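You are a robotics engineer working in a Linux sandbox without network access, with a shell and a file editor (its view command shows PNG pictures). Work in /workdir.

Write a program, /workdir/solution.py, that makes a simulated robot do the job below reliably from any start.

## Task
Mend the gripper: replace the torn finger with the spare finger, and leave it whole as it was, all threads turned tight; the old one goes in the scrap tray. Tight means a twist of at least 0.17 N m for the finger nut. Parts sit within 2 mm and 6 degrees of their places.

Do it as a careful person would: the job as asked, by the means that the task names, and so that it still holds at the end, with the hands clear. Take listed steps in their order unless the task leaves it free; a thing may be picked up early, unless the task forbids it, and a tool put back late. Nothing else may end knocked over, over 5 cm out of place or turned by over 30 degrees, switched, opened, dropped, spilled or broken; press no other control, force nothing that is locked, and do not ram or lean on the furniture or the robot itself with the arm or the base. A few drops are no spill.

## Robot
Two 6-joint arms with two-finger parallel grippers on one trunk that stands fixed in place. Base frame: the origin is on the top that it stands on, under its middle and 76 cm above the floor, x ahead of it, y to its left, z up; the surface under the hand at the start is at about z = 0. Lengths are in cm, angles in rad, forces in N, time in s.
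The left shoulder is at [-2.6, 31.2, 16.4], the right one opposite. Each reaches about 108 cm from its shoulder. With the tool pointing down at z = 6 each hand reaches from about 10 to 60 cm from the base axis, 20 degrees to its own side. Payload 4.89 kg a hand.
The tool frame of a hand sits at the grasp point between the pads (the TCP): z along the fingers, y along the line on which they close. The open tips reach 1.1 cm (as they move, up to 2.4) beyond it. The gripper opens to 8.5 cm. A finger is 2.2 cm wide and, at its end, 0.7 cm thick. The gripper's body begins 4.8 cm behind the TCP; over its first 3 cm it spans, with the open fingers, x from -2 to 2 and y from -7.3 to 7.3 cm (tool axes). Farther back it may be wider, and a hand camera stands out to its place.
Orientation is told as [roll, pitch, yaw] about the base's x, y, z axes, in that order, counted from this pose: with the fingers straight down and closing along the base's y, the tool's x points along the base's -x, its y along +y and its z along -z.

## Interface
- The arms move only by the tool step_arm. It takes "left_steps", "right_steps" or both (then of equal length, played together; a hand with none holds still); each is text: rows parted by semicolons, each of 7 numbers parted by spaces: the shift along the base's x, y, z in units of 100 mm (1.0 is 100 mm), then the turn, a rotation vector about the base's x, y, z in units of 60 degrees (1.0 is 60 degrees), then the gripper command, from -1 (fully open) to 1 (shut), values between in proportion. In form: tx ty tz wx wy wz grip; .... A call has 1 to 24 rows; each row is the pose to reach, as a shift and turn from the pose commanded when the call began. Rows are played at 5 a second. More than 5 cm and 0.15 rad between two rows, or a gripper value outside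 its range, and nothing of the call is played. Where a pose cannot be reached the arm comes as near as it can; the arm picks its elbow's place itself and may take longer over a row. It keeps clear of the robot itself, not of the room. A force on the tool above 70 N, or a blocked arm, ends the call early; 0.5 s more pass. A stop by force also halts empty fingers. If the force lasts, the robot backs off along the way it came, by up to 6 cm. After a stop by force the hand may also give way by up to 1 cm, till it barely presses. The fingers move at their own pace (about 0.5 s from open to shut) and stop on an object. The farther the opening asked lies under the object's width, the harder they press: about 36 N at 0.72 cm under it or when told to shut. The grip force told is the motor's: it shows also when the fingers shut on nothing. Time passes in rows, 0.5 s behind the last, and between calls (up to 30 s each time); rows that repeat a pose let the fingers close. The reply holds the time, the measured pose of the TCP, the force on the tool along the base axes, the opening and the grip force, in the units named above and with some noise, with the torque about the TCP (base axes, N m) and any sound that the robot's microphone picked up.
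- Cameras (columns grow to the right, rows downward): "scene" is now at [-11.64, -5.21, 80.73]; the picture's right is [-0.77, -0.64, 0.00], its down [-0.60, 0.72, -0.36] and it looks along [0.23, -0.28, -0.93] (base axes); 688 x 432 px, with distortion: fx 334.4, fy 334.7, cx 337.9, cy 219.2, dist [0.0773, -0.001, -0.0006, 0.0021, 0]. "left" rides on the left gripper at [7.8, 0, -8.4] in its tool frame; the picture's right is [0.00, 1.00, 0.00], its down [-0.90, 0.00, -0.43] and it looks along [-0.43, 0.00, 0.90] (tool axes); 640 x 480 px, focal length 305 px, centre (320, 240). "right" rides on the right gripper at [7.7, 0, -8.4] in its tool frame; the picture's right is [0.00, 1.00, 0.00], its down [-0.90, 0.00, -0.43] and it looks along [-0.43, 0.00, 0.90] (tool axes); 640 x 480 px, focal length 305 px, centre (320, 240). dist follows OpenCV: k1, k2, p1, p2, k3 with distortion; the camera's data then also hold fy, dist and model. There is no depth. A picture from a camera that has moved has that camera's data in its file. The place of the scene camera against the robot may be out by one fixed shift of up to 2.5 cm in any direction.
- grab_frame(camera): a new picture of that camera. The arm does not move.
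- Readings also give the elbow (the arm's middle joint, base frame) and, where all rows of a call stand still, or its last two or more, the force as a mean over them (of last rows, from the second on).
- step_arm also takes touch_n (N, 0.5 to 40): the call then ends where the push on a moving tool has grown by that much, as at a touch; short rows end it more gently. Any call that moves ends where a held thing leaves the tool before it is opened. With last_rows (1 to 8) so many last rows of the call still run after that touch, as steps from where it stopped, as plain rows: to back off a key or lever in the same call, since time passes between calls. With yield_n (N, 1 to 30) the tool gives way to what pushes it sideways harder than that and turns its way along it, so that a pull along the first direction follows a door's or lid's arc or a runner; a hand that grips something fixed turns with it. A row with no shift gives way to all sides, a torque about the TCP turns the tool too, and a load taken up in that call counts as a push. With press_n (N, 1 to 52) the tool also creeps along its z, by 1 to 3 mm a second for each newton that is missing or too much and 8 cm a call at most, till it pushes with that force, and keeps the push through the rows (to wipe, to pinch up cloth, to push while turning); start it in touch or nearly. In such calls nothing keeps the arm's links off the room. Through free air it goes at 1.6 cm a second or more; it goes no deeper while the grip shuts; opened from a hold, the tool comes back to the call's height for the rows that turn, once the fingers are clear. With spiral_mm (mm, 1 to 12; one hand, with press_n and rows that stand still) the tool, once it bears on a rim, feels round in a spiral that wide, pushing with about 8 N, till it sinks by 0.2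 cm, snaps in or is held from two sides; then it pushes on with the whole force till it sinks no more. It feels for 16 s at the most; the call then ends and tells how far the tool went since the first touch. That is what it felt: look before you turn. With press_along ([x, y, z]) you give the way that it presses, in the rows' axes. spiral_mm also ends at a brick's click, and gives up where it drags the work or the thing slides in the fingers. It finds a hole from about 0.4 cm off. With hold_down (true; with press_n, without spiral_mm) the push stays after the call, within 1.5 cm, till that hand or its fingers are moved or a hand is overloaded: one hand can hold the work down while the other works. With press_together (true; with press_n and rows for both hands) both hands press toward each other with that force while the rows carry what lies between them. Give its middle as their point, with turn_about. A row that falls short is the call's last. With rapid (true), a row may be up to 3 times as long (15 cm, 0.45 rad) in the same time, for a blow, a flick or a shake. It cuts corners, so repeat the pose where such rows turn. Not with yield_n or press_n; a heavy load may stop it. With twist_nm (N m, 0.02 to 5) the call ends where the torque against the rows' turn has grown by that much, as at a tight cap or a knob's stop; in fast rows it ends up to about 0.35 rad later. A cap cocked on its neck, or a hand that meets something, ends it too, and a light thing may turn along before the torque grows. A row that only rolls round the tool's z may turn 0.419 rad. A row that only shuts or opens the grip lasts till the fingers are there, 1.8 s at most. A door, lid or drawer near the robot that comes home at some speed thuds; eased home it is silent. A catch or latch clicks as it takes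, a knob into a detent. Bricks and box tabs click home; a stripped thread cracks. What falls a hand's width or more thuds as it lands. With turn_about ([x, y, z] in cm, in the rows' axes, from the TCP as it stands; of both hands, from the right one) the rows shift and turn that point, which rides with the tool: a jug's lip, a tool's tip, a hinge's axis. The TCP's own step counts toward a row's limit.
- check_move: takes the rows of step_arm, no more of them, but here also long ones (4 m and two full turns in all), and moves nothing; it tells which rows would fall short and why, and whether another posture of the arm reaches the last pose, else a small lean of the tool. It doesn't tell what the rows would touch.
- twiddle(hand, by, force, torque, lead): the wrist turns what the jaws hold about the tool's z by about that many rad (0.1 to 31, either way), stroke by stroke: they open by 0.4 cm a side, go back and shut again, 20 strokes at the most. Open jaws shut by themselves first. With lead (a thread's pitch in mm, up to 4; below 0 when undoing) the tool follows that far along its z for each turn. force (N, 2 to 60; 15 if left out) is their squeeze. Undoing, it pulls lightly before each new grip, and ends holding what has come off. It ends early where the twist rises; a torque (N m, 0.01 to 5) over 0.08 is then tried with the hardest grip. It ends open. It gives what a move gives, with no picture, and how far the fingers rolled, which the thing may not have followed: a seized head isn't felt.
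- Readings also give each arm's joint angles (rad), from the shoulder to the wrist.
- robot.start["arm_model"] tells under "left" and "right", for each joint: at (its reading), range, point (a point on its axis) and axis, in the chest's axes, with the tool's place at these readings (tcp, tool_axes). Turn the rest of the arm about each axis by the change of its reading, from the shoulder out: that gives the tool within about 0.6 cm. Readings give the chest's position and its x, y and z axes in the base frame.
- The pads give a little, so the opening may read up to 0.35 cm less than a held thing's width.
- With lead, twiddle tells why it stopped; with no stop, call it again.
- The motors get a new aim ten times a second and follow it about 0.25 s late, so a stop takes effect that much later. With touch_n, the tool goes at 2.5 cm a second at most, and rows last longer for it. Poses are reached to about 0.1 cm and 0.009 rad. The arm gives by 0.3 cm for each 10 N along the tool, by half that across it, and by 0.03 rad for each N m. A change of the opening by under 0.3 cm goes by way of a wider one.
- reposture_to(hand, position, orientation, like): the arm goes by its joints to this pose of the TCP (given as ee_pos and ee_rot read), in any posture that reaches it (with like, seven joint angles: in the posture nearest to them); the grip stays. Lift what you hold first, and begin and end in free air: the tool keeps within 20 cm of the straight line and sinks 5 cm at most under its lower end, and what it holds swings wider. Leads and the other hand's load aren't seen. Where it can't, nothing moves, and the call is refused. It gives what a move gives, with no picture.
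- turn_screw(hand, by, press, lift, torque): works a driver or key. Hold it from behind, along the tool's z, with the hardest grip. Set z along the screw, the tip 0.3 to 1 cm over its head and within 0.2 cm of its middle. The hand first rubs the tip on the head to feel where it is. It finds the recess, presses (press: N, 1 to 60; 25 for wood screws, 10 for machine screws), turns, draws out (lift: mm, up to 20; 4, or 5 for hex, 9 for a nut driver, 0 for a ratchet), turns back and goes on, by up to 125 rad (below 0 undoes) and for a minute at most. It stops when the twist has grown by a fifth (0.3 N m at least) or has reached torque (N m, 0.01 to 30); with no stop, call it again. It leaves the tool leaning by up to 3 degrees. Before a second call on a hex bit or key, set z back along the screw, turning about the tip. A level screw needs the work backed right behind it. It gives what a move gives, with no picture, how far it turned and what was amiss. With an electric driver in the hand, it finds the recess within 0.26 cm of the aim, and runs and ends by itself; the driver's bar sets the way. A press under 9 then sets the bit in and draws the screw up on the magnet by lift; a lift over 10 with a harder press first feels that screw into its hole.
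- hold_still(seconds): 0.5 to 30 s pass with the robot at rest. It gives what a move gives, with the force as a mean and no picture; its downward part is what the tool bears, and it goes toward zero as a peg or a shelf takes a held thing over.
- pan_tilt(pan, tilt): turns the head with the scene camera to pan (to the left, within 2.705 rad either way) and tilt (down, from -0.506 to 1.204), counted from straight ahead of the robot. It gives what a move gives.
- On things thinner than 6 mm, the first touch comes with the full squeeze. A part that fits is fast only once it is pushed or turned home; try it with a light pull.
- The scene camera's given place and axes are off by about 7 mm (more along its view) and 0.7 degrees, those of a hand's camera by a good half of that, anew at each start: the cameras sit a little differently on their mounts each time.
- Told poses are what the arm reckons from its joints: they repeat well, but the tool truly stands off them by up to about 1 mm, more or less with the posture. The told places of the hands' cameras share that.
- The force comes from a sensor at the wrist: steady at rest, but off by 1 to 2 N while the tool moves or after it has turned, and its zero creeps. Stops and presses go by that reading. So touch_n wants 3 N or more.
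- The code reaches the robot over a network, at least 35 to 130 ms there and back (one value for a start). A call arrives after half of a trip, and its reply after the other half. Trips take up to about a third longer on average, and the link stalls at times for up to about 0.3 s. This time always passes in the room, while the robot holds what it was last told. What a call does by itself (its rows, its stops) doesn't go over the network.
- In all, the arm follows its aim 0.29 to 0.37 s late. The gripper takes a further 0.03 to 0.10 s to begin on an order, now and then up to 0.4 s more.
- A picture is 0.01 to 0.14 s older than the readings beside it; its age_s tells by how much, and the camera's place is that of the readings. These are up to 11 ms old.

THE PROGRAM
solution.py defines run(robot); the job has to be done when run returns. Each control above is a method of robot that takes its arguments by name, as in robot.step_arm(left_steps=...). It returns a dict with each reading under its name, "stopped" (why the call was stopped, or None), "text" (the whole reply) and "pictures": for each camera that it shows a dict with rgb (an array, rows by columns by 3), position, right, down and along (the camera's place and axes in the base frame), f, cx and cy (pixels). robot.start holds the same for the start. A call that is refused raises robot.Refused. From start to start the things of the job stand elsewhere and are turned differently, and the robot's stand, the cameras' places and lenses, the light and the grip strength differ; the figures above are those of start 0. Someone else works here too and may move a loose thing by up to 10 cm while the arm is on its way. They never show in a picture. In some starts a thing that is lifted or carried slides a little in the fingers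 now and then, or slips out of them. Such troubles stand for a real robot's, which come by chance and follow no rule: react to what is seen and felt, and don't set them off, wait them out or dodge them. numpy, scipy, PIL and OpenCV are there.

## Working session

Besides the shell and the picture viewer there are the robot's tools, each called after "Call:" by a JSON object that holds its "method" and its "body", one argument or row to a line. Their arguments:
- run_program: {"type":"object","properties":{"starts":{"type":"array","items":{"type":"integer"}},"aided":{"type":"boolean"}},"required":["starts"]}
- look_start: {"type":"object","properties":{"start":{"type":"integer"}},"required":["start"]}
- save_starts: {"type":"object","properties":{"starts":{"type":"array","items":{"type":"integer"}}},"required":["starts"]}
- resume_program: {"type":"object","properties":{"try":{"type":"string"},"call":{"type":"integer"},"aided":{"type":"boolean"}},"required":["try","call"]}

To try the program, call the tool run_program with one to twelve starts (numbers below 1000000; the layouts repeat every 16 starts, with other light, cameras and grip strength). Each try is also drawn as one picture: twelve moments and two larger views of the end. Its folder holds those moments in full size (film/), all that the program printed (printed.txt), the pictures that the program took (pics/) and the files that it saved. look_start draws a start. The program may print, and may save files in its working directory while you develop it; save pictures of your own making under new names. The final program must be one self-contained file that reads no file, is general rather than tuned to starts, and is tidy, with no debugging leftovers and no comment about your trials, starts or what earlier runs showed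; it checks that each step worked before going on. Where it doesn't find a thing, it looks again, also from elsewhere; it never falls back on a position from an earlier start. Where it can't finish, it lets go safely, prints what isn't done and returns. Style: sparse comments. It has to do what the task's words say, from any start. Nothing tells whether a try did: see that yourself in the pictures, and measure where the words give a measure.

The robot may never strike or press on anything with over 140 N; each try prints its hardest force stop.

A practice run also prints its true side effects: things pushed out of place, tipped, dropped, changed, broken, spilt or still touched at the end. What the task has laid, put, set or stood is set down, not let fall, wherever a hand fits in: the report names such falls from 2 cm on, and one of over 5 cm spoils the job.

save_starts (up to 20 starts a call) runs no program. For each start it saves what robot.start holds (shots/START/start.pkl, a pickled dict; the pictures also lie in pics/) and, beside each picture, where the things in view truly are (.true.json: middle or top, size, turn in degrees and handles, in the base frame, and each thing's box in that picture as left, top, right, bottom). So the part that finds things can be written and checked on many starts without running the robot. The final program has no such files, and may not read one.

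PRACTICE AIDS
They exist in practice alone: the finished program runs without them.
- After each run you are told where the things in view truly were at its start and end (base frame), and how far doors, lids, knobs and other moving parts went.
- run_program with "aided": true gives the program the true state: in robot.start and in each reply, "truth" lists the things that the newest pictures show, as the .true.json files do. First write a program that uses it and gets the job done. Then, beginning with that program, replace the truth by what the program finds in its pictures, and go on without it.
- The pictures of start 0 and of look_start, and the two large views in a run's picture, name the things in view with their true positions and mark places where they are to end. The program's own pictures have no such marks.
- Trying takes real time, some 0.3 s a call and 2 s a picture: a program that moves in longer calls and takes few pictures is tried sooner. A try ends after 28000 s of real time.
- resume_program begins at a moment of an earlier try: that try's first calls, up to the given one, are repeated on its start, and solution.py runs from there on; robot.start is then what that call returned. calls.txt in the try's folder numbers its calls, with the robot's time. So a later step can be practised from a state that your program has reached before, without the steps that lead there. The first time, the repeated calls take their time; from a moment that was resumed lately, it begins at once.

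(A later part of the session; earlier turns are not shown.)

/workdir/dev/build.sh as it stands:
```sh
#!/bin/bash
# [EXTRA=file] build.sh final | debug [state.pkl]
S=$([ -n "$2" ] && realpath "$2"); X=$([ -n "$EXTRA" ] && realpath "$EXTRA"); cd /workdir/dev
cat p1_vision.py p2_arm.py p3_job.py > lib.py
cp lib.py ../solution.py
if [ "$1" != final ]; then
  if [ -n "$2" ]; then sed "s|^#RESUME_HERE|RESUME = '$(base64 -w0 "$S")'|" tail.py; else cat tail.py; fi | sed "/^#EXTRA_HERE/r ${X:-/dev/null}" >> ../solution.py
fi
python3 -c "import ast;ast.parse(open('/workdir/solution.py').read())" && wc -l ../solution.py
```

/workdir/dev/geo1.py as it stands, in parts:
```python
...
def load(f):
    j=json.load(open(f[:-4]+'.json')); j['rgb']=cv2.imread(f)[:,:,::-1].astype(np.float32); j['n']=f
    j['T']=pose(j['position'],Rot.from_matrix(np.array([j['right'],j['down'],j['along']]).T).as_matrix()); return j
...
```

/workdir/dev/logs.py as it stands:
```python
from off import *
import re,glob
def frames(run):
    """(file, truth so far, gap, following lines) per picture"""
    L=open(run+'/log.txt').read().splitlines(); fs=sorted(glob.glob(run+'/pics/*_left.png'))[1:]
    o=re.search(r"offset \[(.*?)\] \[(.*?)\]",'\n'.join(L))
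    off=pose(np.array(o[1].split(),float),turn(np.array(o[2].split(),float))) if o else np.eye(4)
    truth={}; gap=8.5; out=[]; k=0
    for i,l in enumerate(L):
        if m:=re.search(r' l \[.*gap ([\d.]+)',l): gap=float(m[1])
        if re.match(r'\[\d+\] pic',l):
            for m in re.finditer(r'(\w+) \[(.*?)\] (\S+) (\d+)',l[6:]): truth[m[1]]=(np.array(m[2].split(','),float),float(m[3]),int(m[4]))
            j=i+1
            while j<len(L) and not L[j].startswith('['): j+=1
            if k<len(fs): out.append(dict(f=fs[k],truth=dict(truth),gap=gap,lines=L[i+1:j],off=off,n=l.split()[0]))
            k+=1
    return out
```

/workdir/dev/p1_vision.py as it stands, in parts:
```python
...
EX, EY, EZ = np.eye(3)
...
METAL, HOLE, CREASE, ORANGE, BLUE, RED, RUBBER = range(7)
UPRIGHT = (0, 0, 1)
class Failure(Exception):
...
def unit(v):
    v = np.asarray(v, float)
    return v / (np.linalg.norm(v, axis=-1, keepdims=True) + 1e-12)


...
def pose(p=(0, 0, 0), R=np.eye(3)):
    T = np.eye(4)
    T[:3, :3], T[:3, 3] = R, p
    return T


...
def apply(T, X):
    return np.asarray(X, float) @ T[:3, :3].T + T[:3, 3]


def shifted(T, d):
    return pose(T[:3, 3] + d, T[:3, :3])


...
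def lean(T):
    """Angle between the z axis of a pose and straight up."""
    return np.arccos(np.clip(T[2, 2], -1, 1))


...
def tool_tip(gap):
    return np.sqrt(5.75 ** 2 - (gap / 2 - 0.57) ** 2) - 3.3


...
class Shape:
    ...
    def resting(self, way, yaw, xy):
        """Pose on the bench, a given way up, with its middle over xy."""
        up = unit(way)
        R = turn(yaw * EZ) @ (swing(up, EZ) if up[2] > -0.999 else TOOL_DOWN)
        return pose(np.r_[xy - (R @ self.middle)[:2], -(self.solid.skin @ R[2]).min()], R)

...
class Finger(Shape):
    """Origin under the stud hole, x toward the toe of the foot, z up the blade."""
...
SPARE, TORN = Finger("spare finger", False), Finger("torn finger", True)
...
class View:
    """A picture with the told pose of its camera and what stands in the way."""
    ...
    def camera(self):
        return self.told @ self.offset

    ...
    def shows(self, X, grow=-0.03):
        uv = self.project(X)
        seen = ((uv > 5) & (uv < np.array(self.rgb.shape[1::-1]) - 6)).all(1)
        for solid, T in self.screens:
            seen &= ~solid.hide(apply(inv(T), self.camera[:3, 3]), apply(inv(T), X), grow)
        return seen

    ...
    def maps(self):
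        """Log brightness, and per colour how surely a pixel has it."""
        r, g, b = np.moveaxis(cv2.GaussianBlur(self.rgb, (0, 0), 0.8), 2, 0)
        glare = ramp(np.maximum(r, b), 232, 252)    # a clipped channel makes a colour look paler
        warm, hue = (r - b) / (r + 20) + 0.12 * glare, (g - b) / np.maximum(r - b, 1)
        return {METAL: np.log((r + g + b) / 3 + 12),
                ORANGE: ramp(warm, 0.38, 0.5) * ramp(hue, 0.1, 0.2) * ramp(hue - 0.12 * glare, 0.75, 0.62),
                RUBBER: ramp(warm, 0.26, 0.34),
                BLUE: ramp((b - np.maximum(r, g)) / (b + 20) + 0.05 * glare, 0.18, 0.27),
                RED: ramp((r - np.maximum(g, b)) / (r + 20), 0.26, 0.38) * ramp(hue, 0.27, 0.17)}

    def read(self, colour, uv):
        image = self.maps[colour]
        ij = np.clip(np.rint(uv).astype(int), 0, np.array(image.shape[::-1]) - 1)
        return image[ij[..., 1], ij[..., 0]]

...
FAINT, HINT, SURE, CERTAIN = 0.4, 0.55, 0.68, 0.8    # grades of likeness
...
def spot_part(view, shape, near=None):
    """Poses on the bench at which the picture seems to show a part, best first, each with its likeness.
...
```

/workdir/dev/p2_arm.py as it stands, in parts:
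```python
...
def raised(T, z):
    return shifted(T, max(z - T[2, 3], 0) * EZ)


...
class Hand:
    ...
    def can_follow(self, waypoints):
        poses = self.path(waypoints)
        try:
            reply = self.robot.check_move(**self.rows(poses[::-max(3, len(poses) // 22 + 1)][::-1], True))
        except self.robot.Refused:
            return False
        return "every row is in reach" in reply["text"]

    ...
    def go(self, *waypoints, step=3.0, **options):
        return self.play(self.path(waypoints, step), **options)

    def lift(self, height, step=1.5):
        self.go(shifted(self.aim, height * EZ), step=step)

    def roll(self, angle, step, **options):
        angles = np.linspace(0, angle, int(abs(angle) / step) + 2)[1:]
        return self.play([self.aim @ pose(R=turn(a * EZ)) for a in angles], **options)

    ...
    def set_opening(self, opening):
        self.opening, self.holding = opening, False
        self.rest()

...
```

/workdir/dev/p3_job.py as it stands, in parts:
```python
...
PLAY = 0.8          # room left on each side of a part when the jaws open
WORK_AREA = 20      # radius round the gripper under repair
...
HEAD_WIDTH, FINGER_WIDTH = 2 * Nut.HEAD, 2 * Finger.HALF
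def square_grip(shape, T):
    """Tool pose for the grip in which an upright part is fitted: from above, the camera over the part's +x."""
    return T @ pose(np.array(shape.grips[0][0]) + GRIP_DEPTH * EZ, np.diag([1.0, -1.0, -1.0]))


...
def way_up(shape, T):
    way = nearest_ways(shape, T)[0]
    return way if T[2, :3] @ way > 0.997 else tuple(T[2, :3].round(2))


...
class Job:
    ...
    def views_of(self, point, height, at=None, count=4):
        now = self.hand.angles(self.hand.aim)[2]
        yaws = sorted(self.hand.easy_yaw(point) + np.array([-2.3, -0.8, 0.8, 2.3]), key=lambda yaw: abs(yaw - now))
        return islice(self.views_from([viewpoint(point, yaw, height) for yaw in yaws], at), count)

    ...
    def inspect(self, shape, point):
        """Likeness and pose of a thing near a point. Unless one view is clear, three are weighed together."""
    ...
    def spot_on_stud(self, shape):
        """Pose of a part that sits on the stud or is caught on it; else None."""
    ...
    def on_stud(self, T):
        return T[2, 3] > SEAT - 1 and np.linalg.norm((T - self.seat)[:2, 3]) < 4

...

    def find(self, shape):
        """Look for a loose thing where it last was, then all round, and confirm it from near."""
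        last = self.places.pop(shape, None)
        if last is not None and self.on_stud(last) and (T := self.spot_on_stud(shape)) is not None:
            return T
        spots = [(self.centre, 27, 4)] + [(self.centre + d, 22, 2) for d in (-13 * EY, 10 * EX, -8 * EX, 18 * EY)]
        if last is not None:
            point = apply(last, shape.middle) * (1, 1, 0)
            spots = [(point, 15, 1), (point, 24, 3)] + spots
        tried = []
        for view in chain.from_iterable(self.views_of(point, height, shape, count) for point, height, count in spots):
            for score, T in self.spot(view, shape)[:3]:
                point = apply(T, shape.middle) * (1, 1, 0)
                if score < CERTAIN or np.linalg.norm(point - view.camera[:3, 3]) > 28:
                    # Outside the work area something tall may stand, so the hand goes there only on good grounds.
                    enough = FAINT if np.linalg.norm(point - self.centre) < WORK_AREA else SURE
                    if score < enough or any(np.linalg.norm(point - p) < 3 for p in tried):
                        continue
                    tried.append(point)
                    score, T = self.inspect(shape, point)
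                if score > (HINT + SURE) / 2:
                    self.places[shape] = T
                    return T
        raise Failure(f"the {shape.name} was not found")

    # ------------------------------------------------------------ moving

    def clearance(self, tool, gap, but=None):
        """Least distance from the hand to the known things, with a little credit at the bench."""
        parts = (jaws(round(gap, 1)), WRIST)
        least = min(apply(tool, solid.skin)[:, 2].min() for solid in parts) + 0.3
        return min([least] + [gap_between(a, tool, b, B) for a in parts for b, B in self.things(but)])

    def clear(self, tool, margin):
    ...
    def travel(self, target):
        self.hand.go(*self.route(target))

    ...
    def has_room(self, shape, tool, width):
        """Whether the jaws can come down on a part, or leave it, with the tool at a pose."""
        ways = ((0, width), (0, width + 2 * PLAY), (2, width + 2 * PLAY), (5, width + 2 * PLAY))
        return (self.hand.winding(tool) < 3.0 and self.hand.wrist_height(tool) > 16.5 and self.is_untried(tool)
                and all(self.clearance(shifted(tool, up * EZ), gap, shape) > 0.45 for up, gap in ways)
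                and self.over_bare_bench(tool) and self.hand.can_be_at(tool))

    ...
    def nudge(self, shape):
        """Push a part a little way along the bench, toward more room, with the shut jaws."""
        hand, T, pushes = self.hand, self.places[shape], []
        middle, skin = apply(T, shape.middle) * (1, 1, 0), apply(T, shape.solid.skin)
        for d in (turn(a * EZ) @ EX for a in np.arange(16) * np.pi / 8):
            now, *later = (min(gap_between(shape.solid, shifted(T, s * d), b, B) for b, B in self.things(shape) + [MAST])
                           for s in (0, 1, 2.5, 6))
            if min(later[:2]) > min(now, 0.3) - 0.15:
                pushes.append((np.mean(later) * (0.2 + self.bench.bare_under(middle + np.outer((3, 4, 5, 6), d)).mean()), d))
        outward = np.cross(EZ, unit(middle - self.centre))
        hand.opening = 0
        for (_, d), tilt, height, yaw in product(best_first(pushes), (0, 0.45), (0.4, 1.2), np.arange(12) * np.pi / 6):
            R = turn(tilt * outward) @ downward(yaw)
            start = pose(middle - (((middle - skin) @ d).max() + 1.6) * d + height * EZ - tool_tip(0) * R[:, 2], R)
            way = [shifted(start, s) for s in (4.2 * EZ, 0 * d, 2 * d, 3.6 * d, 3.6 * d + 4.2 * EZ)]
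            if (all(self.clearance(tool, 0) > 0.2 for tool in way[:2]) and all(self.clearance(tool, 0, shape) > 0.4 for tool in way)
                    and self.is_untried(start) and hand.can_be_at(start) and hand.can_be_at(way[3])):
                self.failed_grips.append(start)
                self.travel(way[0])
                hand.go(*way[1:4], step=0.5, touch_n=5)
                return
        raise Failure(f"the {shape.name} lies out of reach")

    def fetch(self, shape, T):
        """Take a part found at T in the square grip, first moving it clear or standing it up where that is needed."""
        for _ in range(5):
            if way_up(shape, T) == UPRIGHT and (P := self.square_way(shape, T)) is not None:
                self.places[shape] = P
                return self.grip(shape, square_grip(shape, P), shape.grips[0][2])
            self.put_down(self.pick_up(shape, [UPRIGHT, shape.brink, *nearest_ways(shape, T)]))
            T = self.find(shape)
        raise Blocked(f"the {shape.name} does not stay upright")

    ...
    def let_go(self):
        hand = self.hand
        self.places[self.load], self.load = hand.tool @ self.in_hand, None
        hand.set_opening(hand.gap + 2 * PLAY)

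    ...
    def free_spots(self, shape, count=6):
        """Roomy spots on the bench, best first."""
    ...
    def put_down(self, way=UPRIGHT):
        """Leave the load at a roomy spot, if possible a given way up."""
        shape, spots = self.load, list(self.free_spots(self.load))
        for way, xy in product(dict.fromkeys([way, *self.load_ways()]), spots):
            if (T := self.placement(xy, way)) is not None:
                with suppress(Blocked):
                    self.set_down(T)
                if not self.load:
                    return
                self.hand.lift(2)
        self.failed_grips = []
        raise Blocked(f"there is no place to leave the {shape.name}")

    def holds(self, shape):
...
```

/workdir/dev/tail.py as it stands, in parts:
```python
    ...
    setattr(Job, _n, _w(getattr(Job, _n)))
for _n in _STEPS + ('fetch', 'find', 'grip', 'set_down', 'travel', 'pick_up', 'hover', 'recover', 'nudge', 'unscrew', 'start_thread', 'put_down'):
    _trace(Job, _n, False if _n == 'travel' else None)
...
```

View /workdir/pics/a.png

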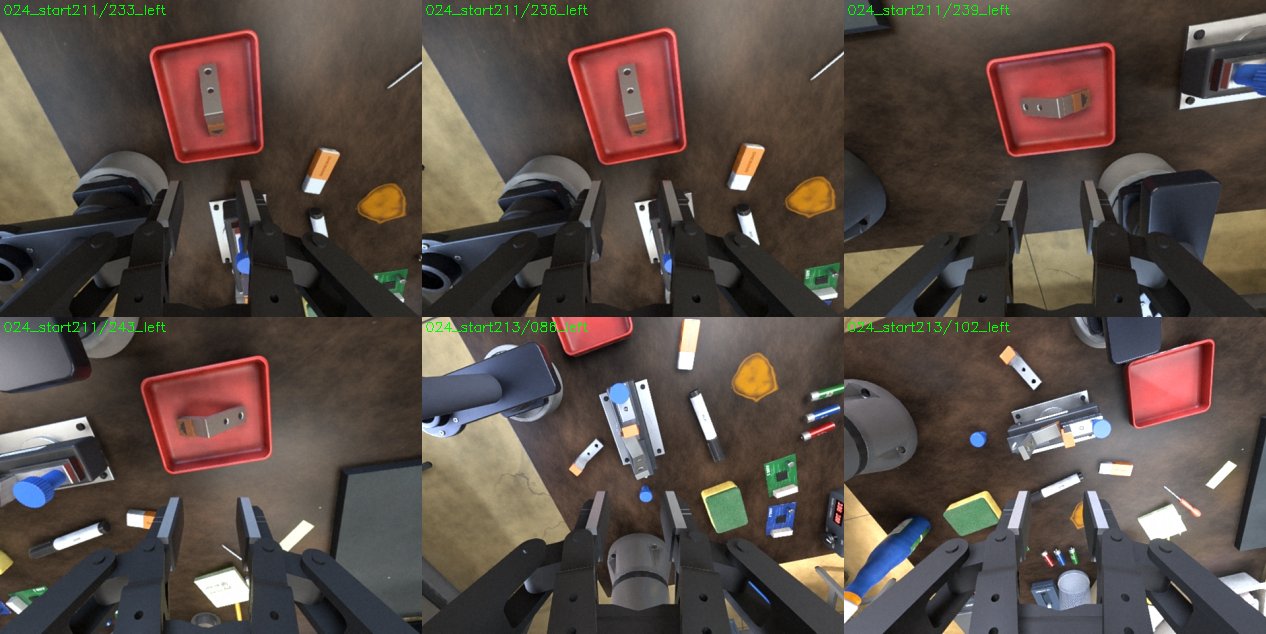

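```bash
cd /workdir/runs; for f in $(grep -l "slipped out" 0*/log.txt); do echo "--- $f"; grep -n -B4 "slipped out" $f | grep -E "^[0-9]+-\[.*(step|twid)" | cut -c1-140 | awk '{l[NR]=$0} END{for(i=1;i<=NR;i++) print l[i]}' | tail -12; done 2>/dev/null | head -70
```

```text
--- 016_start7/log.txt
58-[47] 264.2 step l [13.97, -12.76, 13.96] [-0.005, 0.0, 1.569] gap 1.8 F [-0.3, 0.3, -0.8] M [-0.04, -0.05, -0.01]  
60-[50] 266.4 step l [13.71, -7.04, 18.4] [0.002, 0.007, 1.567] gap 0.0 F [-0.1, 0.0, 0.7] M [-0.04, 0.01, 0.0] stopped in row 6 (left hand)
180-[148] 409.0 step l [31.63, -17.8, 13.06] [0.003, -0.001, 3.07] gap 0.0 F [0.5, 0.0, 0.4] M [0.01, 0.05, -0.04] stopped in row 8 (left ha
272-[214] 494.1 step l [4.04, -14.06, 12.45] [0.164, -0.843, 0.977] gap 0.0 F [-6.3, -5.1, -6.3] M [1.13, -0.91, -0.41] stopped in row 23 (l
321-[258] 537.8 step l [13.92, -23.79, 11.59] [0.012, 0.15, 2.482] gap 2.23 F [1.7, 1.3, 1.9] M [-0.18, 0.3, -0.02]  
322-[259] 539.9 step l [14.47, -24.52, 6.57] [-0.002, 0.163, 2.354] gap 0.0 F [1.4, 1.3, 2.0] M [-0.17, 0.24, -0.02] stopped in row 4 (left 
--- 020_start105/log.txt
91-[73] 293.1 step l [13.06, -20.92, 13.24] [-0.005, 0.002, 0.286] gap 0.0 F [0.5, 0.3, -0.5] M [-0.03, 0.06, 0.0] stopped in row 9 (left ha
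156-[134] 342.9 step l [7.26, -25.99, 9.22] [0.125, 0.386, -3.011] gap 0.0 F [0.2, 1.1, 0.9] M [-0.09, 0.05, -0.07] stopped in row 9 (left h
--- 022_start200/log.txt
152-[111] 347.2 step l [18.5, -25.45, 13.15] [-0.003, 0.0, 0.311] gap 0.0 F [1.0, 0.2, 1.7] M [-0.02, 0.14, -0.02] stopped in row 8 (left ha
199-[144] 398.0 step l [6.67, -15.84, 10.98] [-0.003, 0.005, 0.411] gap 0.0 F [2.9, 0.3, 2.7] M [-0.02, 0.45, 0.0] stopped in row 11 (left h
227-[163] 423.1 step l [7.01, -19.34, 12.88] [0.0, -0.157, 3.113] gap 0.0 F [0.0, 0.1, 0.2] M [-0.03, -0.02, 0.01] stopped in row 7 (left ha
290-[216] 478.3 step l [16.99, -25.97, 9.24] [-0.401, 0.67, -0.101] gap 0.0 F [0.0, -0.7, -0.1] M [0.06, -0.01, -0.05] stopped in row 8 (lef
--- 024_start209/log.txt
53-[41] 254.1 step l [5.42, -21.51, 9.03] [0.0, 0.004, 1.176] gap 2.28 F [-0.9, -0.9, -0.7] M [0.09, -0.16, -0.03]  
55-[45] 256.8 step l [5.0, -20.22, 8.67] [0.206, 0.01, 0.347] gap 0.0 F [-0.9, -4.3, -1.5] M [0.56, -0.12, -0.15] stopped in row 9 (left han
--- 024_start210/log.txt
609-[439] 804.7 step l [2.74, -20.47, 21.37] [0.007, 0.799, -2.755] gap 0.0 F [-0.3, 0.0, 0.2] M [-0.04, -0.01, -0.02] stopped in row 9 (lef
```

```bash
cd /workdir/runs/024_start201; grep -n -E "^(!!|##|#  |Stopped)" log.txt | grep -v "travel" | cut -c1-150 | head -24; grep -n -B12 -A3 "stopped short" log.txt | grep -v check: | cut -c1-200 | head -50
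```

```text
67:#  drop torn finger [13.2 -3.  14. ]
68:!! set_down: Slipped test drop
69:!! scrap_torn_finger: Slipped test drop
188:## found 101 torn finger [10.   2.7  1.1] 139
191:!! nudge: Failure the torn finger lies out of reach
192:!! pick_up: Failure the torn finger lies out of reach
193:!! scrap_torn_finger: Failure the torn finger lies out of reach
339:## found 161 torn finger [9.9 2.7 1.1] 139
352:#  drop torn finger [12.3  9.7 10. ]
353:!! set_down: Slipped test drop
354:!! scrap_torn_finger: Slipped test drop
425:## found 198 torn finger [9.5 2.6 0.9] 143
499:#  found 229 spare finger [ 10.5 -23.4   2.5] 0
512:#  drop spare finger [ 14.  -17.1   9.8]
513:!! hover: Slipped test drop
514:!! fit_spare: Slipped test drop
527:#  found 246 spare finger [  1.1 -12.6   0.7] 139
542:#  drop spare finger [  2.7 -14.8   4.9]
543:!! set_down: Slipped test drop
544:!! put_down: Slipped test drop
545:!! fetch: Slipped test drop
546:!! fit_spare: Slipped test drop
555:#  found 261 spare finger [  6.  -14.6   0.9] 90
580:#  found 280 spare finger [ 12.6 -23.9   1. ] 90
611-== set_down
612-[311] 898.2 step l [-0.41, -21.8, 8.03] [0.007, -0.927, 0.382] gap 1.27 F [-3.4, -3.8, -2.3] M [0.4, -0.47, 0.28]  
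613-[312] pic spare [0.6, -18.9, 6.0] 113.0 1
614-   spot_in_hand (0.6s): [2.396 4.383 4.259] pitch -52.6 merit 0.79 guess [2.396 4.383 4.259] pitch -52.6
615-   check_load (0.6s): False in hand [2.449 4.36  4.22 ] pitch -53.3 -> [ -0.301 -17.026   3.557] yaw 112.2 lean 0.3
616-[313] 900.0 step l [-0.4, -21.8, 8.03] [0.007, -0.927, 0.382] gap 1.27 F [-0.3, 0.1, -0.4] M [-0.01, -0.03, -0.01] 3  
617:!! set_down: Blocked the left arm stopped short (out of reach)
618-[314] 901.3 step l [-0.4, -21.77, 10.01] [0.007, -0.927, 0.382] gap 1.27 F [0.1, 0.0, -1.2] M [0.01, -0.08, -0.01]  
```

```bash
cd /workdir/runs; for r in 024_start208 024_start210; do grep -n -B5 -A12 "no longer in its place\|no footing" $r/log.txt | grep -v "check:\|^[0-9]*.!! \(scrap\|put\|fit\|remove\|fetch\|pick\)\|state\|recover" | cut -c1-190 | head -60; echo ======; done
```

```text
125-[70] 342.3 step l [13.98, -17.75, 13.94] [-0.004, -0.002, 1.567] gap 1.78 F [-0.2, -0.1, -1.2] M [0.03, -0.03, -0.03]  
126-== set_down
127-[73] 346.4 step l [11.81, 5.83, 8.29] [0.002, 0.0, 1.571] gap 1.78 F [-0.3, 0.4, 0.3] M [-0.04, -0.04, -0.01]  
128-[74] pic torn [11.8, 3.5, 6.3] -90.0 0
129-   refit scrap tray 0.46 [11.81   3.539  1.396] 180 0
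130:!! set_down: Blocked the scrap tray is no longer in its place
133-[75] 348.7 step l [11.8, 5.87, 10.76] [0.002, 0.0, 1.571] gap 1.78 F [-0.1, 0.0, -0.7] M [0.0, -0.02, -0.02] 12  
134-== scrap_torn_finger
136-== find scrap tray
137-[77] 350.3 step l [12.87, 6.92, 15.05] [-0.002, -0.002, 1.258] gap 1.78 F [0.8, 0.5, -0.1] M [-0.08, 0.09, -0.03]  
138-[78] pic torn [12.2, 4.8, 13.1] -108.0 0
139-   spot_tray (0.0s): scrap tray 0.89 [12.808  2.536  1.354] 90 0 | 0.33 [11.797  3.516  1.386] 180 0
140-== set_down
141-[81] 352.5 step l [13.67, 4.64, 8.86] [0.002, -0.002, 1.182] gap 4.3 F [1.23, 0.48, -0.05] M [-0.15, 0.16, 0.0]  
142-[82] 354.4 step l [13.67, 4.64, 8.86] [0.002, -0.002, 1.182] gap 0.0 F [1.34, 0.63, -0.57] M [-0.15, 0.14, 0.0]  
143-#  drop torn finger [12.   0.6  4.5]
======
335-   spot_in_hand (0.0s): [-3.804  4.402  2.017] pitch 93.0 merit 0.63 guess [-3.668  4.36   2.012] pitch 90.1
336-== set_down
337-[192] 627.4 step l [10.79, -4.07, 6.83] [0.0, -0.002, -0.391] gap 1.29 F [-2.2, 1.8, 0.7] M [-0.24, -0.51, -0.18]  
338-[193] pic torn [12.8, -2.4, 4.9] 67.0 90
339-   refit scrap tray 0.51 [12.867 -2.435  1.329] 90 0
340:!! set_down: Blocked the scrap tray is no longer in its place
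343-[194] 629.7 step l [10.75, -4.06, 9.34] [0.002, -0.002, -0.391] gap 1.29 F [-0.2, -0.4, -1.0] M [0.06, 0.0, -0.01] 12  
344-== scrap_torn_finger
346-== find scrap tray
347-[196] 631.2 step l [16.14, -3.52, 15.04] [0.001, -0.002, -0.327] gap 1.29 F [-0.2, 0.2, -1.0] M [-0.04, 0.0, -0.01]  
348-[197] pic torn [18.0, -1.8, 13.1] 71.0 90
349-   spot_tray (0.0s): scrap tray 0.95 [12.827 -2.455  1.27 ] 90 0 | 0.16 [12.028 -3.341  1.377] 176 0
350-== set_down
351-[200] 637.1 step l [15.01, -1.19, 8.32] [-0.005, 0.002, 3.138] gap 1.29 F [-2.3, 1.3, 0.3] M [-0.17, -0.53, -0.21]  
352-[201] 638.8 step l [14.86, -0.83, 6.81] [0.0, 0.0, 2.752] gap 1.29 F [-2.7, 1.7, 0.2] M [-0.21, -0.57, -0.19]  
353-[202] pic torn [12.9, -2.5, 4.8] -112.0 90
--
502-   spot_in_hand (0.6s): [-4.225  4.381  0.819] pitch 114.7 merit 1.00 guess [-3.917  4.342  0.372] pitch 112.7
503-   check_load (0.7s): True in hand [-4.193  4.399  0.817] pitch 119.8 -> [  5.557 -19.323   3.845] yaw 89.9 lean 91.8
504-[335] 726.7 step l [2.19, -23.8, 6.21] [0.002, 0.518, 0.002] gap 1.32 F [2.0, -1.1, -0.6] M [0.1, 0.43, 0.14]  
505-[336] 728.4 step l [2.2, -23.8, 4.89] [0.002, 0.518, 0.002] gap 1.32 F [-0.2, 0.0, 0.0] M [0.0, -0.05, -0.01] 3  
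506-[337] 732.3 step l [2.18, -23.84, 2.86] [0.0, 0.52, 0.0] gap 1.32 F [0.0, 0.6, 2.2] M [-0.01, 0.15, 0.0] 3  
507:!! set_down: Blocked the spare finger found no footing
508-[338] 733.5 step l [2.19, -23.82, 4.81] [0.002, 0.518, 0.002] gap 1.32 F [0.3, -0.4, -1.4] M [0.04, 0.11, -0.03]  
======
```

```bash
cd /workdir/dev; cat > t_metal.py <<'EOF'
import sys, random, pickle
from logs import *
import p1_vision as P
from functools import cached_property
mode = sys.argv[1]
if mode == 'new':
    old = View.maps.func
    def maps(self):
        m = old(self); r, g, b = np.moveaxis(cv2.GaussianBlur(self.rgb, (0, 0), 0.8), 2, 0)
        m[METAL] = np.log((g + b) / 2 + 12); return m
    View.maps = cached_property(maps); View.maps.__set_name__(View, 'maps')
items = []
for run in sorted(glob.glob('/workdir/runs/02[0234]_*')):
    try: fr = frames(run)
    except Exception: continue
    seen = set()
    for f in fr:
        for l in f['lines']:
            m = re.search(r'spot_part.*: (torn|spare) finger', l)
            if m and m[1] in f['truth'] and f['truth'][m[1]][0][2] < 3.5:
                key = (m[1], tuple(f['truth'][m[1]][0].round(0)))
                v = json.load(open(f['f'][:-4] + '.json'))
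                if np.linalg.norm(np.array(v['position']) - f['truth'][m[1]][0]) < 27 and sum(k[:2] == key for k in seen) < 2:
                    seen.add(key + (f['n'],)); items.append((f, m[1]))
                break
random.seed(1); random.shuffle(items); items = items[:110] + [i for i in items[110:] if i[1] == 'torn' and i[0]['truth']['torn'][2] > 5][:30]
out = []
for f, name in items:
    v = load(f['f'], f['gap'], f['off']); s = TORN if name == 'torn' else SPARE; c = f['truth'][name][0]
    if not v.shows(c[None])[0]: continue
    found = spot_part(v, s)
    def dist(T, c): return np.linalg.norm((apply(T, s.middle) - c)[:2])
    true = max([q for q, T in found if dist(T, c) < 0.7 and abs(np.degrees(lean(T)) - f['truth'][name][2]) < 10] + [0])
    oth = f['truth'].get('spare' if name == 'torn' else 'torn', (np.full(3, 99.),))[0]
    false = max([q for q, T in found if dist(T, c) > 3 and dist(T, oth) > 3 and abs(apply(T, s.middle)[0] - 14) > 5] + [0])
    out.append((f['f'][14:-9], name, f['truth'][name][2], round(c[2], 1), true, false))
pickle.dump(out, open(f'/tmp/metal_{mode}.pkl', 'wb'))
EOF
export OMP_NUM_THREADS=1; (timeout 570 python3 t_metal.py old & timeout 570 python3 t_metal.py new; wait); ls -la /tmp/metal*
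```

```text
-rw-r--r-- 1 agent agent 10884 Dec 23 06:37 /tmp/metal_new.pkl
-rw-r--r-- 1 agent agent 10901 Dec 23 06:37 /tmp/metal_old.pkl
```

```bash
cd /workdir/dev; cat > t_metal2.py <<'EOF'
import pickle, numpy as np, sys
A, B = (pickle.load(open(f'/tmp/metal_{m}.pkl', 'rb')) for m in sys.argv[1:3])
for name in ('torn', 'spare'):
    for tilt in (0, 81, 90, 139):
        I = [i for i, a in enumerate(A) if a[1] == name and abs(a[2] - tilt) < 5]
        if I: print(name, tilt, len(I), *[f"| true {np.mean([X[i][4] for i in I]):.2f} p20 {np.percentile([X[i][4] for i in I], 20):.2f} false {np.mean([X[i][5] for i in I]):.2f} max {max(X[i][5] for i in I):.2f}" for X in (A, B)])
for a, b in zip(A, B):
    if abs(a[4] - b[4]) > 0.08 or b[5] > 0.62: print(a[:4], f"{a[4]:.2f}->{b[4]:.2f}  false {a[5]:.2f}->{b[5]:.2f}")
EOF
python3 t_metal2.py old new
```

```text
torn 0 30 | true 0.88 p20 0.86 false 0.57 max 0.76 | true 0.88 p20 0.86 false 0.58 max 0.75
torn 90 9 | true 0.79 p20 0.81 false 0.50 max 0.72 | true 0.79 p20 0.81 false 0.51 max 0.66
torn 139 15 | true 0.56 p20 0.52 false 0.54 max 0.64 | true 0.60 p20 0.53 false 0.53 max 0.63
spare 0 36 | true 0.87 p20 0.85 false 0.56 max 0.74 | true 0.87 p20 0.85 false 0.55 max 0.72
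spare 81 2 | true 0.70 p20 0.70 false 0.52 max 0.61 | true 0.70 p20 0.70 false 0.51 max 0.57
spare 90 22 | true 0.89 p20 0.84 false 0.48 max 0.68 | true 0.89 p20 0.84 false 0.49 max 0.68
spare 139 2 | true 0.86 p20 0.84 false 0.56 max 0.73 | true 0.86 p20 0.84 false 0.57 max 0.73
('020_start114/pics/218', 'torn', 0, np.float64(2.8)) 0.87->0.87  false 0.69->0.63
('022_start200/pics/097', 'spare', 0, np.float64(2.4)) 0.88->0.88  false 0.64->0.64
('020_start107/pics/227', 'torn', 0, np.float64(2.8)) 0.92->0.93  false 0.75->0.75
('020_start105/pics/411', 'torn', 0, np.float64(2.8)) 0.89->0.89  false 0.65->0.65
('022_start200/pics/420', 'torn', 0, np.float64(2.8)) 0.81->0.81  false 0.66->0.66
('024_start201/pics/205', 'torn', 142, np.float64(0.9)) 0.69->0.71  false 0.64->0.63
('022_start206/pics/113', 'spare', 90, np.float64(0.9)) 0.86->0.86  false 0.68->0.68
('023_start207/pics/195', 'torn', 0, np.float64(2.8)) 0.92->0.93  false 0.76->0.74
('024_start201/pics/247', 'torn', 138, np.float64(1.1)) 0.78->0.83  false 0.62->0.63
('024_start211/pics/195', 'torn', 142, np.float64(0.9)) 0.55->0.72  false 0.46->0.47
('020_start106/pics/216', 'torn', 0, np.float64(2.8)) 0.93->0.93  false 0.64->0.64
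('020_start113/pics/271', 'torn', 0, np.float64(2.8)) 0.83->0.83  false 0.65->0.65
('020_start109/pics/353', 'torn', 0, np.float64(2.8)) 0.92->0.93  false 0.71->0.71
('024_start209/pics/445', 'spare', 138, np.float64(0.7)) 0.82->0.83  false 0.73->0.73
('022_start201/pics/074', 'spare', 0, np.float64(2.4)) 0.93->0.93  false 0.63->0.63
('022_start200/pics/131', 'spare', 90, np.float64(0.9)) 0.95->0.95  false 0.68->0.68
('022_start200/pics/117', 'spare', 0, np.float64(2.4)) 0.89->0.89  false 0.64->0.64
('024_start211/pics/239', 'torn', 138, np.float64(1.1)) 0.00->0.55  false 0.47->0.50
('020_start111/pics/194', 'torn', 0, np.float64(2.8)) 0.90->0.90  false 0.68->0.68
('024_start210/pics/678', 'torn', 90, np.float64(1.3)) 0.84->0.84  false 0.72->0.63
('024_start201/pics/250', 'torn', 138, np.float64(1.1)) 0.77->0.80  false 0.63->0.63
('022_start206/pics/108', 'spare', 90, np.float64(0.9)) 0.96->0.96  false 0.61->0.64
('020_start114/pics/132', 'spare', 0, np.float64(2.4)) 0.92->0.92  false 0.63->0.63
('024_start208/pics/034', 'spare', 0, np.float64(2.4)) 0.72->0.72  false 0.69->0.69
('022_start203/pics/023', 'spare', 0, np.float64(2.4)) 0.92->0.92  false 0.74->0.72
('023_start202/pics/271', 'torn', 0, np.float64(2.8)) 0.86->0.86  false 0.67->0.67
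('024_start201/pics/258', 'spare', 0, np.float64(2.4)) 0.93->0.93  false 0.65->0.65
('022_start203/pics/307', 'torn', 0, np.float64(2.8)) 0.93->0.93  false 0.69->0.69
('020_start107/pics/021', 'spare', 0, np.float64(2.4)) 0.97->0.96  false 0.69->0.69
('024_start208/pics/110', 'torn', 0, np.float64(2.8)) 0.89->0.90  false 0.58->0.66
('020_start106/pics/073', 'spare', 0, np.float64(2.4)) 0.92->0.92  false 0.69->0.69
('024_start211/pics/236', 'torn', 138, np.float64(1.1)) 0.55->0.70  false 0.56->0.56
('024_start209/pics/384', 'torn', 90, np.float64(1.3)) 0.82->0.83  false 0.66->0.66
('024_start201/pics/208', 'torn', 142, np.float64(0.9)) 0.57->0.00  false 0.48->0.58
```

```bash
cd /workdir/dev; for f in p1_vision p2_arm p3_job; do cp $f.py $f.bak25; done; python3 - <<'EOF'
def sub(f, a, b):
    s = open(f).read(); assert s.count(a) == 1, (f, a, s.count(a)); open(f, 'w').write(s.replace(a, b))
sub('p1_vision.py', "METAL: np.log((r + g + b) / 3 + 12)", "METAL: np.log((g + b) / 2 + 12)")
sub('p1_vision.py', '"""Log brightness, and per colour how surely a pixel has it."""', '"""Log brightness without the red, in which steel stands out, and per colour how surely a pixel has it."""')
J = 'p3_job.py'
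s = open(J).read()
a = s.index('    def find(self, shape):'); b = s.index('    # ------------------------------------------------------------ moving')
s = s[:a] + '''    def search(self, shape, spots):
        """Look from above some spots, each given as point, height and number of views. Returns whether a thing is there."""
        tried = []
        for view in chain.from_iterable(self.views_of(point, height, shape, count) for point, height, count in spots):
            for score, T in self.spot(view, shape)[:3]:
                point = apply(T, shape.middle) * (1, 1, 0)
                if score < CERTAIN or np.linalg.norm(point - view.camera[:3, 3]) > 28:
                    # Outside the work area something tall may stand, so the hand goes there only on good grounds.
                    enough = FAINT if np.linalg.norm(point - self.centre) < WORK_AREA else SURE
                    if score < enough or any(np.linalg.norm(point - p) < 3 for p in tried):
                        continue
                    tried.append(point)
                    score, T = self.inspect(shape, point)
                if score > (HINT + SURE) / 2:
                    self.places[shape] = T
                    return True
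        return False

    def find(self, shape):
        """Look for a loose thing where it last was, then round the gripper and on it, then farther off."""
        last, spots = self.places.pop(shape, None), [(self.centre, 27, 4)]
        if last is not None:
            if self.on_stud(last) and (T := self.spot_on_stud(shape)) is not None:
                return T
            point = apply(last, shape.middle) * (1, 1, 0)
            spots = [(point, 15, 1), (point, 24, 3)] + spots
        if not self.search(shape, spots):
            if shape in (TORN, SPARE) and self.clear_carriage(shape):
                return self.find(shape)
            if not self.search(shape, [(self.centre + d, 22, 2) for d in (-13 * EY, 10 * EX, -8 * EX, 18 * EY)]):
                raise Failure(f"the {shape.name} was not found")
        return self.places[shape]

''' + s[b:]
open(J, 'w').write(s)
sub(J, '''            start = pose(middle - (((middle - skin) @ d).max() + 1.6) * d + height * EZ - tool_tip(0) * R[:, 2], R)
            way = [shifted(start, s) for s in (4.2 * EZ, 0 * d, 2 * d, 3.6 * d, 3.6 * d + 4.2 * EZ)]
''', '''            along, in_line = (skin - middle) @ d, np.abs((skin - middle) @ np.cross(EZ, d)) < 0.8
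            start = pose(middle + (along.min() - 1.6) * d + height * EZ - tool_tip(0) * R[:, 2], R)
            stroke = (along[in_line].min() - along.min() + 3.6) * d
            way = [shifted(start, s) for s in (4.2 * EZ, 0 * d, stroke / 2, stroke, stroke + 4.2 * EZ)]
''')
sub(J, '''    def fetch(self, shape, T):''', '''    def clear_carriage(self, shape):
        """Feel along the empty carriage for a finger that has fallen onto it. Returns whether one was moved to the bench."""
        hand, R = self.hand, square_grip(shape, self.seat)[:3, :3]
        spots = (pose((*xy, tool_tip(0) + 0.2), R) for xy in self.free_spots(shape))
        spot = next((T for T in spots if self.has_room(shape, T, 2 * FINGER_WIDTH)), None)
        if spot is None or any(self.on_stud(T) for T in self.places.values()):
            return False
        for along in (Finger.PIN, Finger.BACK - 0.4):
            tool, hand.opening = pose(apply(self.seat, (along, 0, tool_tip(0) + 0.4)), R), 6
            self.travel(shifted(tool, 7 * EZ))
            hand.go(tool, step=0.5, touch_n=5)
            hand.set_opening(0)
            if hand.gap > 0.75 and not hand.go(shifted(hand.aim, 7 * EZ), step=0.5, touch_n=12):
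                self.travel(raised(spot, hand.aim[2, 3]))
                hand.go(shifted(spot, -0.6 * EZ), step=0.2, touch_n=3)
                self.places[shape] = shape.resting(UPRIGHT, 0, spot[:2, 3])
            hand.set_opening(hand.gap + 3 * PLAY)
            hand.lift(7)
            if shape in self.places:
                return True
        return False

    def fetch(self, shape, T):''')
sub(J, '''        if not self.load:
            hand.lift(4.2)
        elif hand.go(shifted(hand.aim, 2.5 * EZ), step=0.5, touch_n=12):
            self.let_go()
            hand.lift(4.2)
''', '''        if not self.load:
            hand.go(hand.way_up(4.2), step=1.5)
        elif hand.go(hand.way_up(2.5), step=0.5, touch_n=12):
            self.let_go()
            hand.lift(4.2)
'''.replace('way_up', 'retreat'))
sub('p2_arm.py', '''    def roll(self, angle, step, **options):''', '''    def retreat(self, height):
        """The pose above the present one, drawn in toward the base where the arm is at the end of its reach."""
        inward = unit((self.base - self.aim[:3, 3]) * (1, 1, 0))
        poses = [shifted(self.aim, height * (EZ + slant * inward)) for slant in (0, 0.5, 1)]
        return next((T for T in poses if self.can_follow([T])), poses[0])

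    def roll(self, angle, step, **options):''')
sub('tail.py', "'unscrew', 'start_thread', 'put_down')", "'unscrew', 'start_thread', 'put_down', 'clear_carriage')")
EOF
cd /workdir; grep -n "^\[5[0-9]\]" runs/024_start213/log.txt | cut -c1-60 | tail -3; sed -n 60,72p runs/024_start213/calls.txt | cut -c1-120; dev/build.sh debug runs/024_start213/state_59.pkl
```

```text
77:[57] 278.8 step l [14.03, -12.84, 10.97] [0.0, 0.0, 1.564
78:[58] 280.6 step l [14.03, -12.84, 10.97] [0.0, 0.0, 1.564
82:[59] 282.1 step l [13.95, -12.8, 15.17] [0.0, 0.0, 1.564]
60 282.2 s check_move
61 284.7 s step_arm
62 284.7 s grab_frame
63 284.9 s check_move
64 286.2 s step_arm
65 286.3 s grab_frame
66 290.8 s check_move
67 294.1 s step_arm
68 294.2 s grab_frame
69 297.4 s check_move
70 300.9 s step_arm
71 300.9 s grab_frame
72 304.4 s check_move
1728 ../solution.py
```

Call:
{"method": "resume_program", "body": {
  "try": "024_start213",
  "call": 59,
  "aided": true
}}

```text
start 213: the program ran to its end; ended at 2138 s after 727 calls; force stops 0; side effects: none; picture: runs/026_start213/film.png
truly, at the start (base frame, cm): gripper finger middle [14.0, -7.0, 9.0], turned 90.0 degrees; spare finger middle [4.7, -13.3, 2.4], turned 27.0 degrees; finger nut middle [14.0, -4.9, 9.0], turned -90.0 degrees; finger nut middle [14.0, -17.1, 9.0], turned -90.0 degrees; torn finger middle [14.0, -15.1, 9.0], turned -90.0 degrees; scrap top [12.8, 7.5, 0.4], turned -90.0 degrees; yellow jar lid middle [51.2, 0.6, 8.5], turned -90.0 degrees; parts bag middle [65.6, -9.9, 5.6]; washer jar middle [51.2, 0.6, 4.8], turned -90.0 degrees; coupler pack middle [58.3, -5.4, 2.0], turned -124.0 degrees; pen pot middle [55.0, -17.0, 4.9], turned -90.0 degrees; parts carton middle [65.2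, -3.4, 4.6], turned -124.0 degrees; parts bag middle [69.3, -0.8, 4.2]; pulley pack middle [66.0, -10.5, 2.8], turned -124.0 degrees; flux remover bottle middle [28.0, -48.0, 11.2], turned 110.0 degrees; steel washer middle [51.1, 0.5, 1.5], turned -30.0 degrees
truly, at the end (base frame, cm): gripper finger middle [14.0, -7.0, 9.0], turned 90.0 degrees; spare finger middle [14.0, -15.1, 9.0], turned -90.0 degrees; finger nut middle [14.0, -4.9, 9.0], turned -113.0 degrees; finger nut middle [14.0, -17.1, 9.0], turned 56.0 degrees; torn finger middle [10.9, 7.5, 2.8], turned 179.0 degrees; scrap top [12.6, 7.5, 0.4], turned -91.0 degrees; scrap tray middle [12.6, 7.5, 1.4], turned -91.0 degrees; eraser middle [25.0, -2.0, 0.6], turned -110.0 degrees; yellow sticky flag middle [32.4, 18.2, 0.0], turned 138.0 degrees; small screwdriver middle [36.3, 10.6, 0.7], turned -53.0 degrees; marker pen middle [26.0, -15.0, 0.9], turned -78.0 degrees; sticky note pad middle [41.0, 6.1, 0.9], turned -70.0 degrees; yellow pencil middle [46.4, 7.4, 0.4], turned -92.0 degrees; yellow jar lid middle [51.2, 0.6, 8.5], turned -90.0 degrees; washer jar middle [51.2, 0.6, 4.8], turned -90.0 degrees; steel washer middle [51.1, 0.5, 1.5], turned -30.0 degrees
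truly, parts that move: charger minus contact slides from 0 (shut) to 2 (open) mm: -0 at the start, -0 to -0 on the way, -0 at the end; charger plus contact slides from 0 (shut) to 2 (open) mm: -0 at the start, -0 to -0 on the way, -0 at the end; preheater dial turns from 0 (shut) to 180 (open) degrees: 0 at the start, 0 to 0 on the way, 0 at the end; flux remover bottle trigger turns from 0 (shut) to 20 (open) degrees: -0 at the start, -0 to -0 on the way, -0 at the end
0 drops 786 calls
!! scrap_torn_finger: Blocked the torn finger is not in the scrap tray
!! find: Failure the torn finger was not found
!! fit_spare: Blocked the spare finger does not go onto the stud
!! fit_spare: Blocked the spare finger does not go onto the stud
```

```bash
cd /workdir/runs/026_start213; grep -n -E "^(!!|##|#  |==|Stopped)|inspect|scrapped|\] pic torn" log.txt | grep -v "travel" | cut -c1-150 | head -90
```

```text
1:== scrap_torn_finger
3:== find scrap tray
21:   inspect (10.6s): torn finger 0.34 [9.339 4.943 2.946] 92 81
22:   scrapped (10.9s): False
23:== find torn finger
59:   inspect (20.4s): torn finger 0.40 [  5.898 -12.334   0.666] -148 139
92:   inspect (23.3s): torn finger 0.44 [24.247 -2.999  3.856] -104 30
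118:   inspect (13.6s): torn finger 0.58 [ 25.913 -13.998   2.543] -78 0
122:== clear_carriage torn finger
134:== find torn finger
136:[131] pic torn [5.5, -19.2, 3.0] -90.0 81
174:   inspect (26.6s): torn finger 0.55 [  5.491 -19.567   2.48 ] 89 0
215:   inspect (37.6s): torn finger 0.78 [  5.436 -19.285   2.778] -91 81
216:== pick_up torn finger
217:== grip torn finger
223:[160] pic torn [5.5, -19.2, 3.0] -86.0 81
225:== set_down
227:[164] pic torn [12.8, 7.8, 7.2] -86.0 81
233:== find scrap tray
235:[171] pic torn [12.8, 7.8, 3.4] -90.0 81
263:   inspect (11.6s): torn finger 0.53 [12.742  7.367  2.858] 91 0
264:   scrapped (11.7s): False
265:!! scrap_torn_finger: Blocked the torn finger is not in the scrap tray
266:== recover
268:== scrap_torn_finger
270:== find scrap tray
299:   inspect (10.7s): torn finger 0.55 [12.817  7.494  2.988] 88 0
300:   scrapped (10.8s): False
301:== find torn finger
328:   inspect (12.6s): torn finger 0.58 [ 25.924 -14.012   2.516] -78 0
345:   inspect (12.3s): False
374:   inspect (14.2s): torn finger 0.46 [  6.112 -12.226   0.695] -149 139
405:   inspect (14.7s): torn finger 0.43 [ 44.399 -20.35    0.804] 6 90
422:   inspect (1.2s): False
441:   inspect (13.0s): torn finger 0.28 [ 27.067 -27.981   2.481] 5 0
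479:   inspect (29.7s): torn finger 0.50 [  4.201 -14.488   0.957] 24 138
507:   inspect (17.7s): torn finger 0.37 [ 45.048 -17.812   2.452] -175 0
533:   inspect (16.9s): torn finger 0.40 [ 44.457 -20.42    0.778] 5 90
538:== clear_carriage torn finger
582:   inspect (28.9s): torn finger 0.43 [24.549 -3.07   3.682] -112 26
602:   inspect (12.8s): torn finger 0.57 [ 25.905 -13.866   2.489] -78 0
633:   inspect (16.6s): torn finger 0.41 [ 44.41  -20.353   0.809] 7 90
654:   inspect (14.0s): torn finger 0.54 [ 25.888 -13.855   2.527] -78 0
694:   inspect (20.5s): torn finger 0.45 [ 10.805 -13.335   2.324] -91 0
728:   inspect (13.2s): torn finger 0.56 [12.822  7.452  2.9  ] 88 0
760:   inspect (22.7s): torn finger 0.31 [ 27.226 -34.557   1.923] 6 144
761:!! find: Failure the torn finger was not found
762:!! scrap_torn_finger: Failure the torn finger was not found
763:== recover
765:== scrap_torn_finger
767:== find scrap tray
796:   inspect (13.6s): torn finger 0.73 [12.784  7.808  3.362] -90 81
797:   scrapped (13.8s): True
798:== fit_spare
800:== find spare finger
804:== fetch spare finger
807:== pick_up spare finger
814:== grip spare finger
822:== put_down
823:== set_down
832:== find spare finger
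836:== grip spare finger
844:== hover
862:!! fit_spare: Blocked the spare finger does not go onto the stud
863:== recover
865:== fit_spare
867:== hover
880:== put_down
881:== set_down
891:!! fit_spare: Blocked the spare finger does not go onto the stud
892:== recover
894:== fit_spare
896:== find spare finger
900:== fetch spare finger
901:== grip spare finger
909:== hover
932:== screw_nut_on
934:== start_thread
935:== find nut
939:== fetch nut
940:== grip nut
948:== hover
975:#  True 2 25 23
977:== find nut
982:== tighten_other_nut
1007:#  True 14 27 14 25
1009:== scrap_torn_finger
1011:== find scrap tray
1041:   inspect (11.2s): torn finger 0.54 [12.758  7.453  2.962] 91 0
1042:   scrapped (11.3s): False
```

```bash
cd /workdir/dev; python3 - <<'EOF'
import re, glob, numpy as np
rows = {True: [], False: []}
for f in sorted(glob.glob('/workdir/runs/02[2346]*/log.txt')):
    L = open(f).read().splitlines(); torn = tray = None
    for i, l in enumerate(L):
        if '] pic' in l:
            if m := re.search(r'torn \[(.*?)\] \S+ (\d+)', l): torn = np.array(m[1].split(','), float), int(m[2])
        if m := re.search(r'spot_tray.*?\[(.*?)\]', l): tray = np.array(m[1].split(), float)
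        if 'scrapped (' in l and torn is not None:
            m = re.search(r'finger ([\d.]+) \[(.*?)\]', L[i-1])
            inside = bool((np.abs(torn[0] - tray)[:2] < (4, 5)).all() and torn[0][2] < 4.5)
            rows[inside].append((float(m[1]), torn[1], np.round((np.array(m[2].split(), float) - tray)[:2]).astype(int).tolist()) if m else (0, torn[1], None))
for k, v in rows.items(): print(k, sorted(v, key=lambda r: r[0])[:14] if k else sorted(v, key=lambda r: -r[0])[:14], len(v))
EOF
```

```text
True [(0.43, 138, [0, 0]), (0.43, 138, [0, 0]), (0.46, 138, [0, 0]), (0.48, 138, [0, 0]), (0.53, 81, [0, 0]), (0.54, 81, [0, 0]), (0.55, 81, [0, 0]), (0.73, 81, [0, 0]), (0.79, 138, [0, 0]), (0.79, 0, [-2, 0]), (0.8, 138, [0, 0]), (0.81, 0, [0, 0]), (0.81, 0, [0, 0]), (0.84, 90, [-1, 2])] 39
False [(0.81, 135, [0, 6]), (0.79, 135, [0, 6]), (0.76, 142, [5, -2]), (0.71, 142, [2, -6]), (0.67, 135, [0, 6]), (0.67, 142, [-3, -5]), (0.66, 135, [11, -20]), (0.66, 142, [-1, -6]), (0.66, 142, [-1, -6]), (0.52, 135, [4, -16]), (0.52, 139, [-2, -5]), (0.52, 139, [-2, -6]), (0.34, 81, [-4, -3]), (0, 90, None)] 20
```

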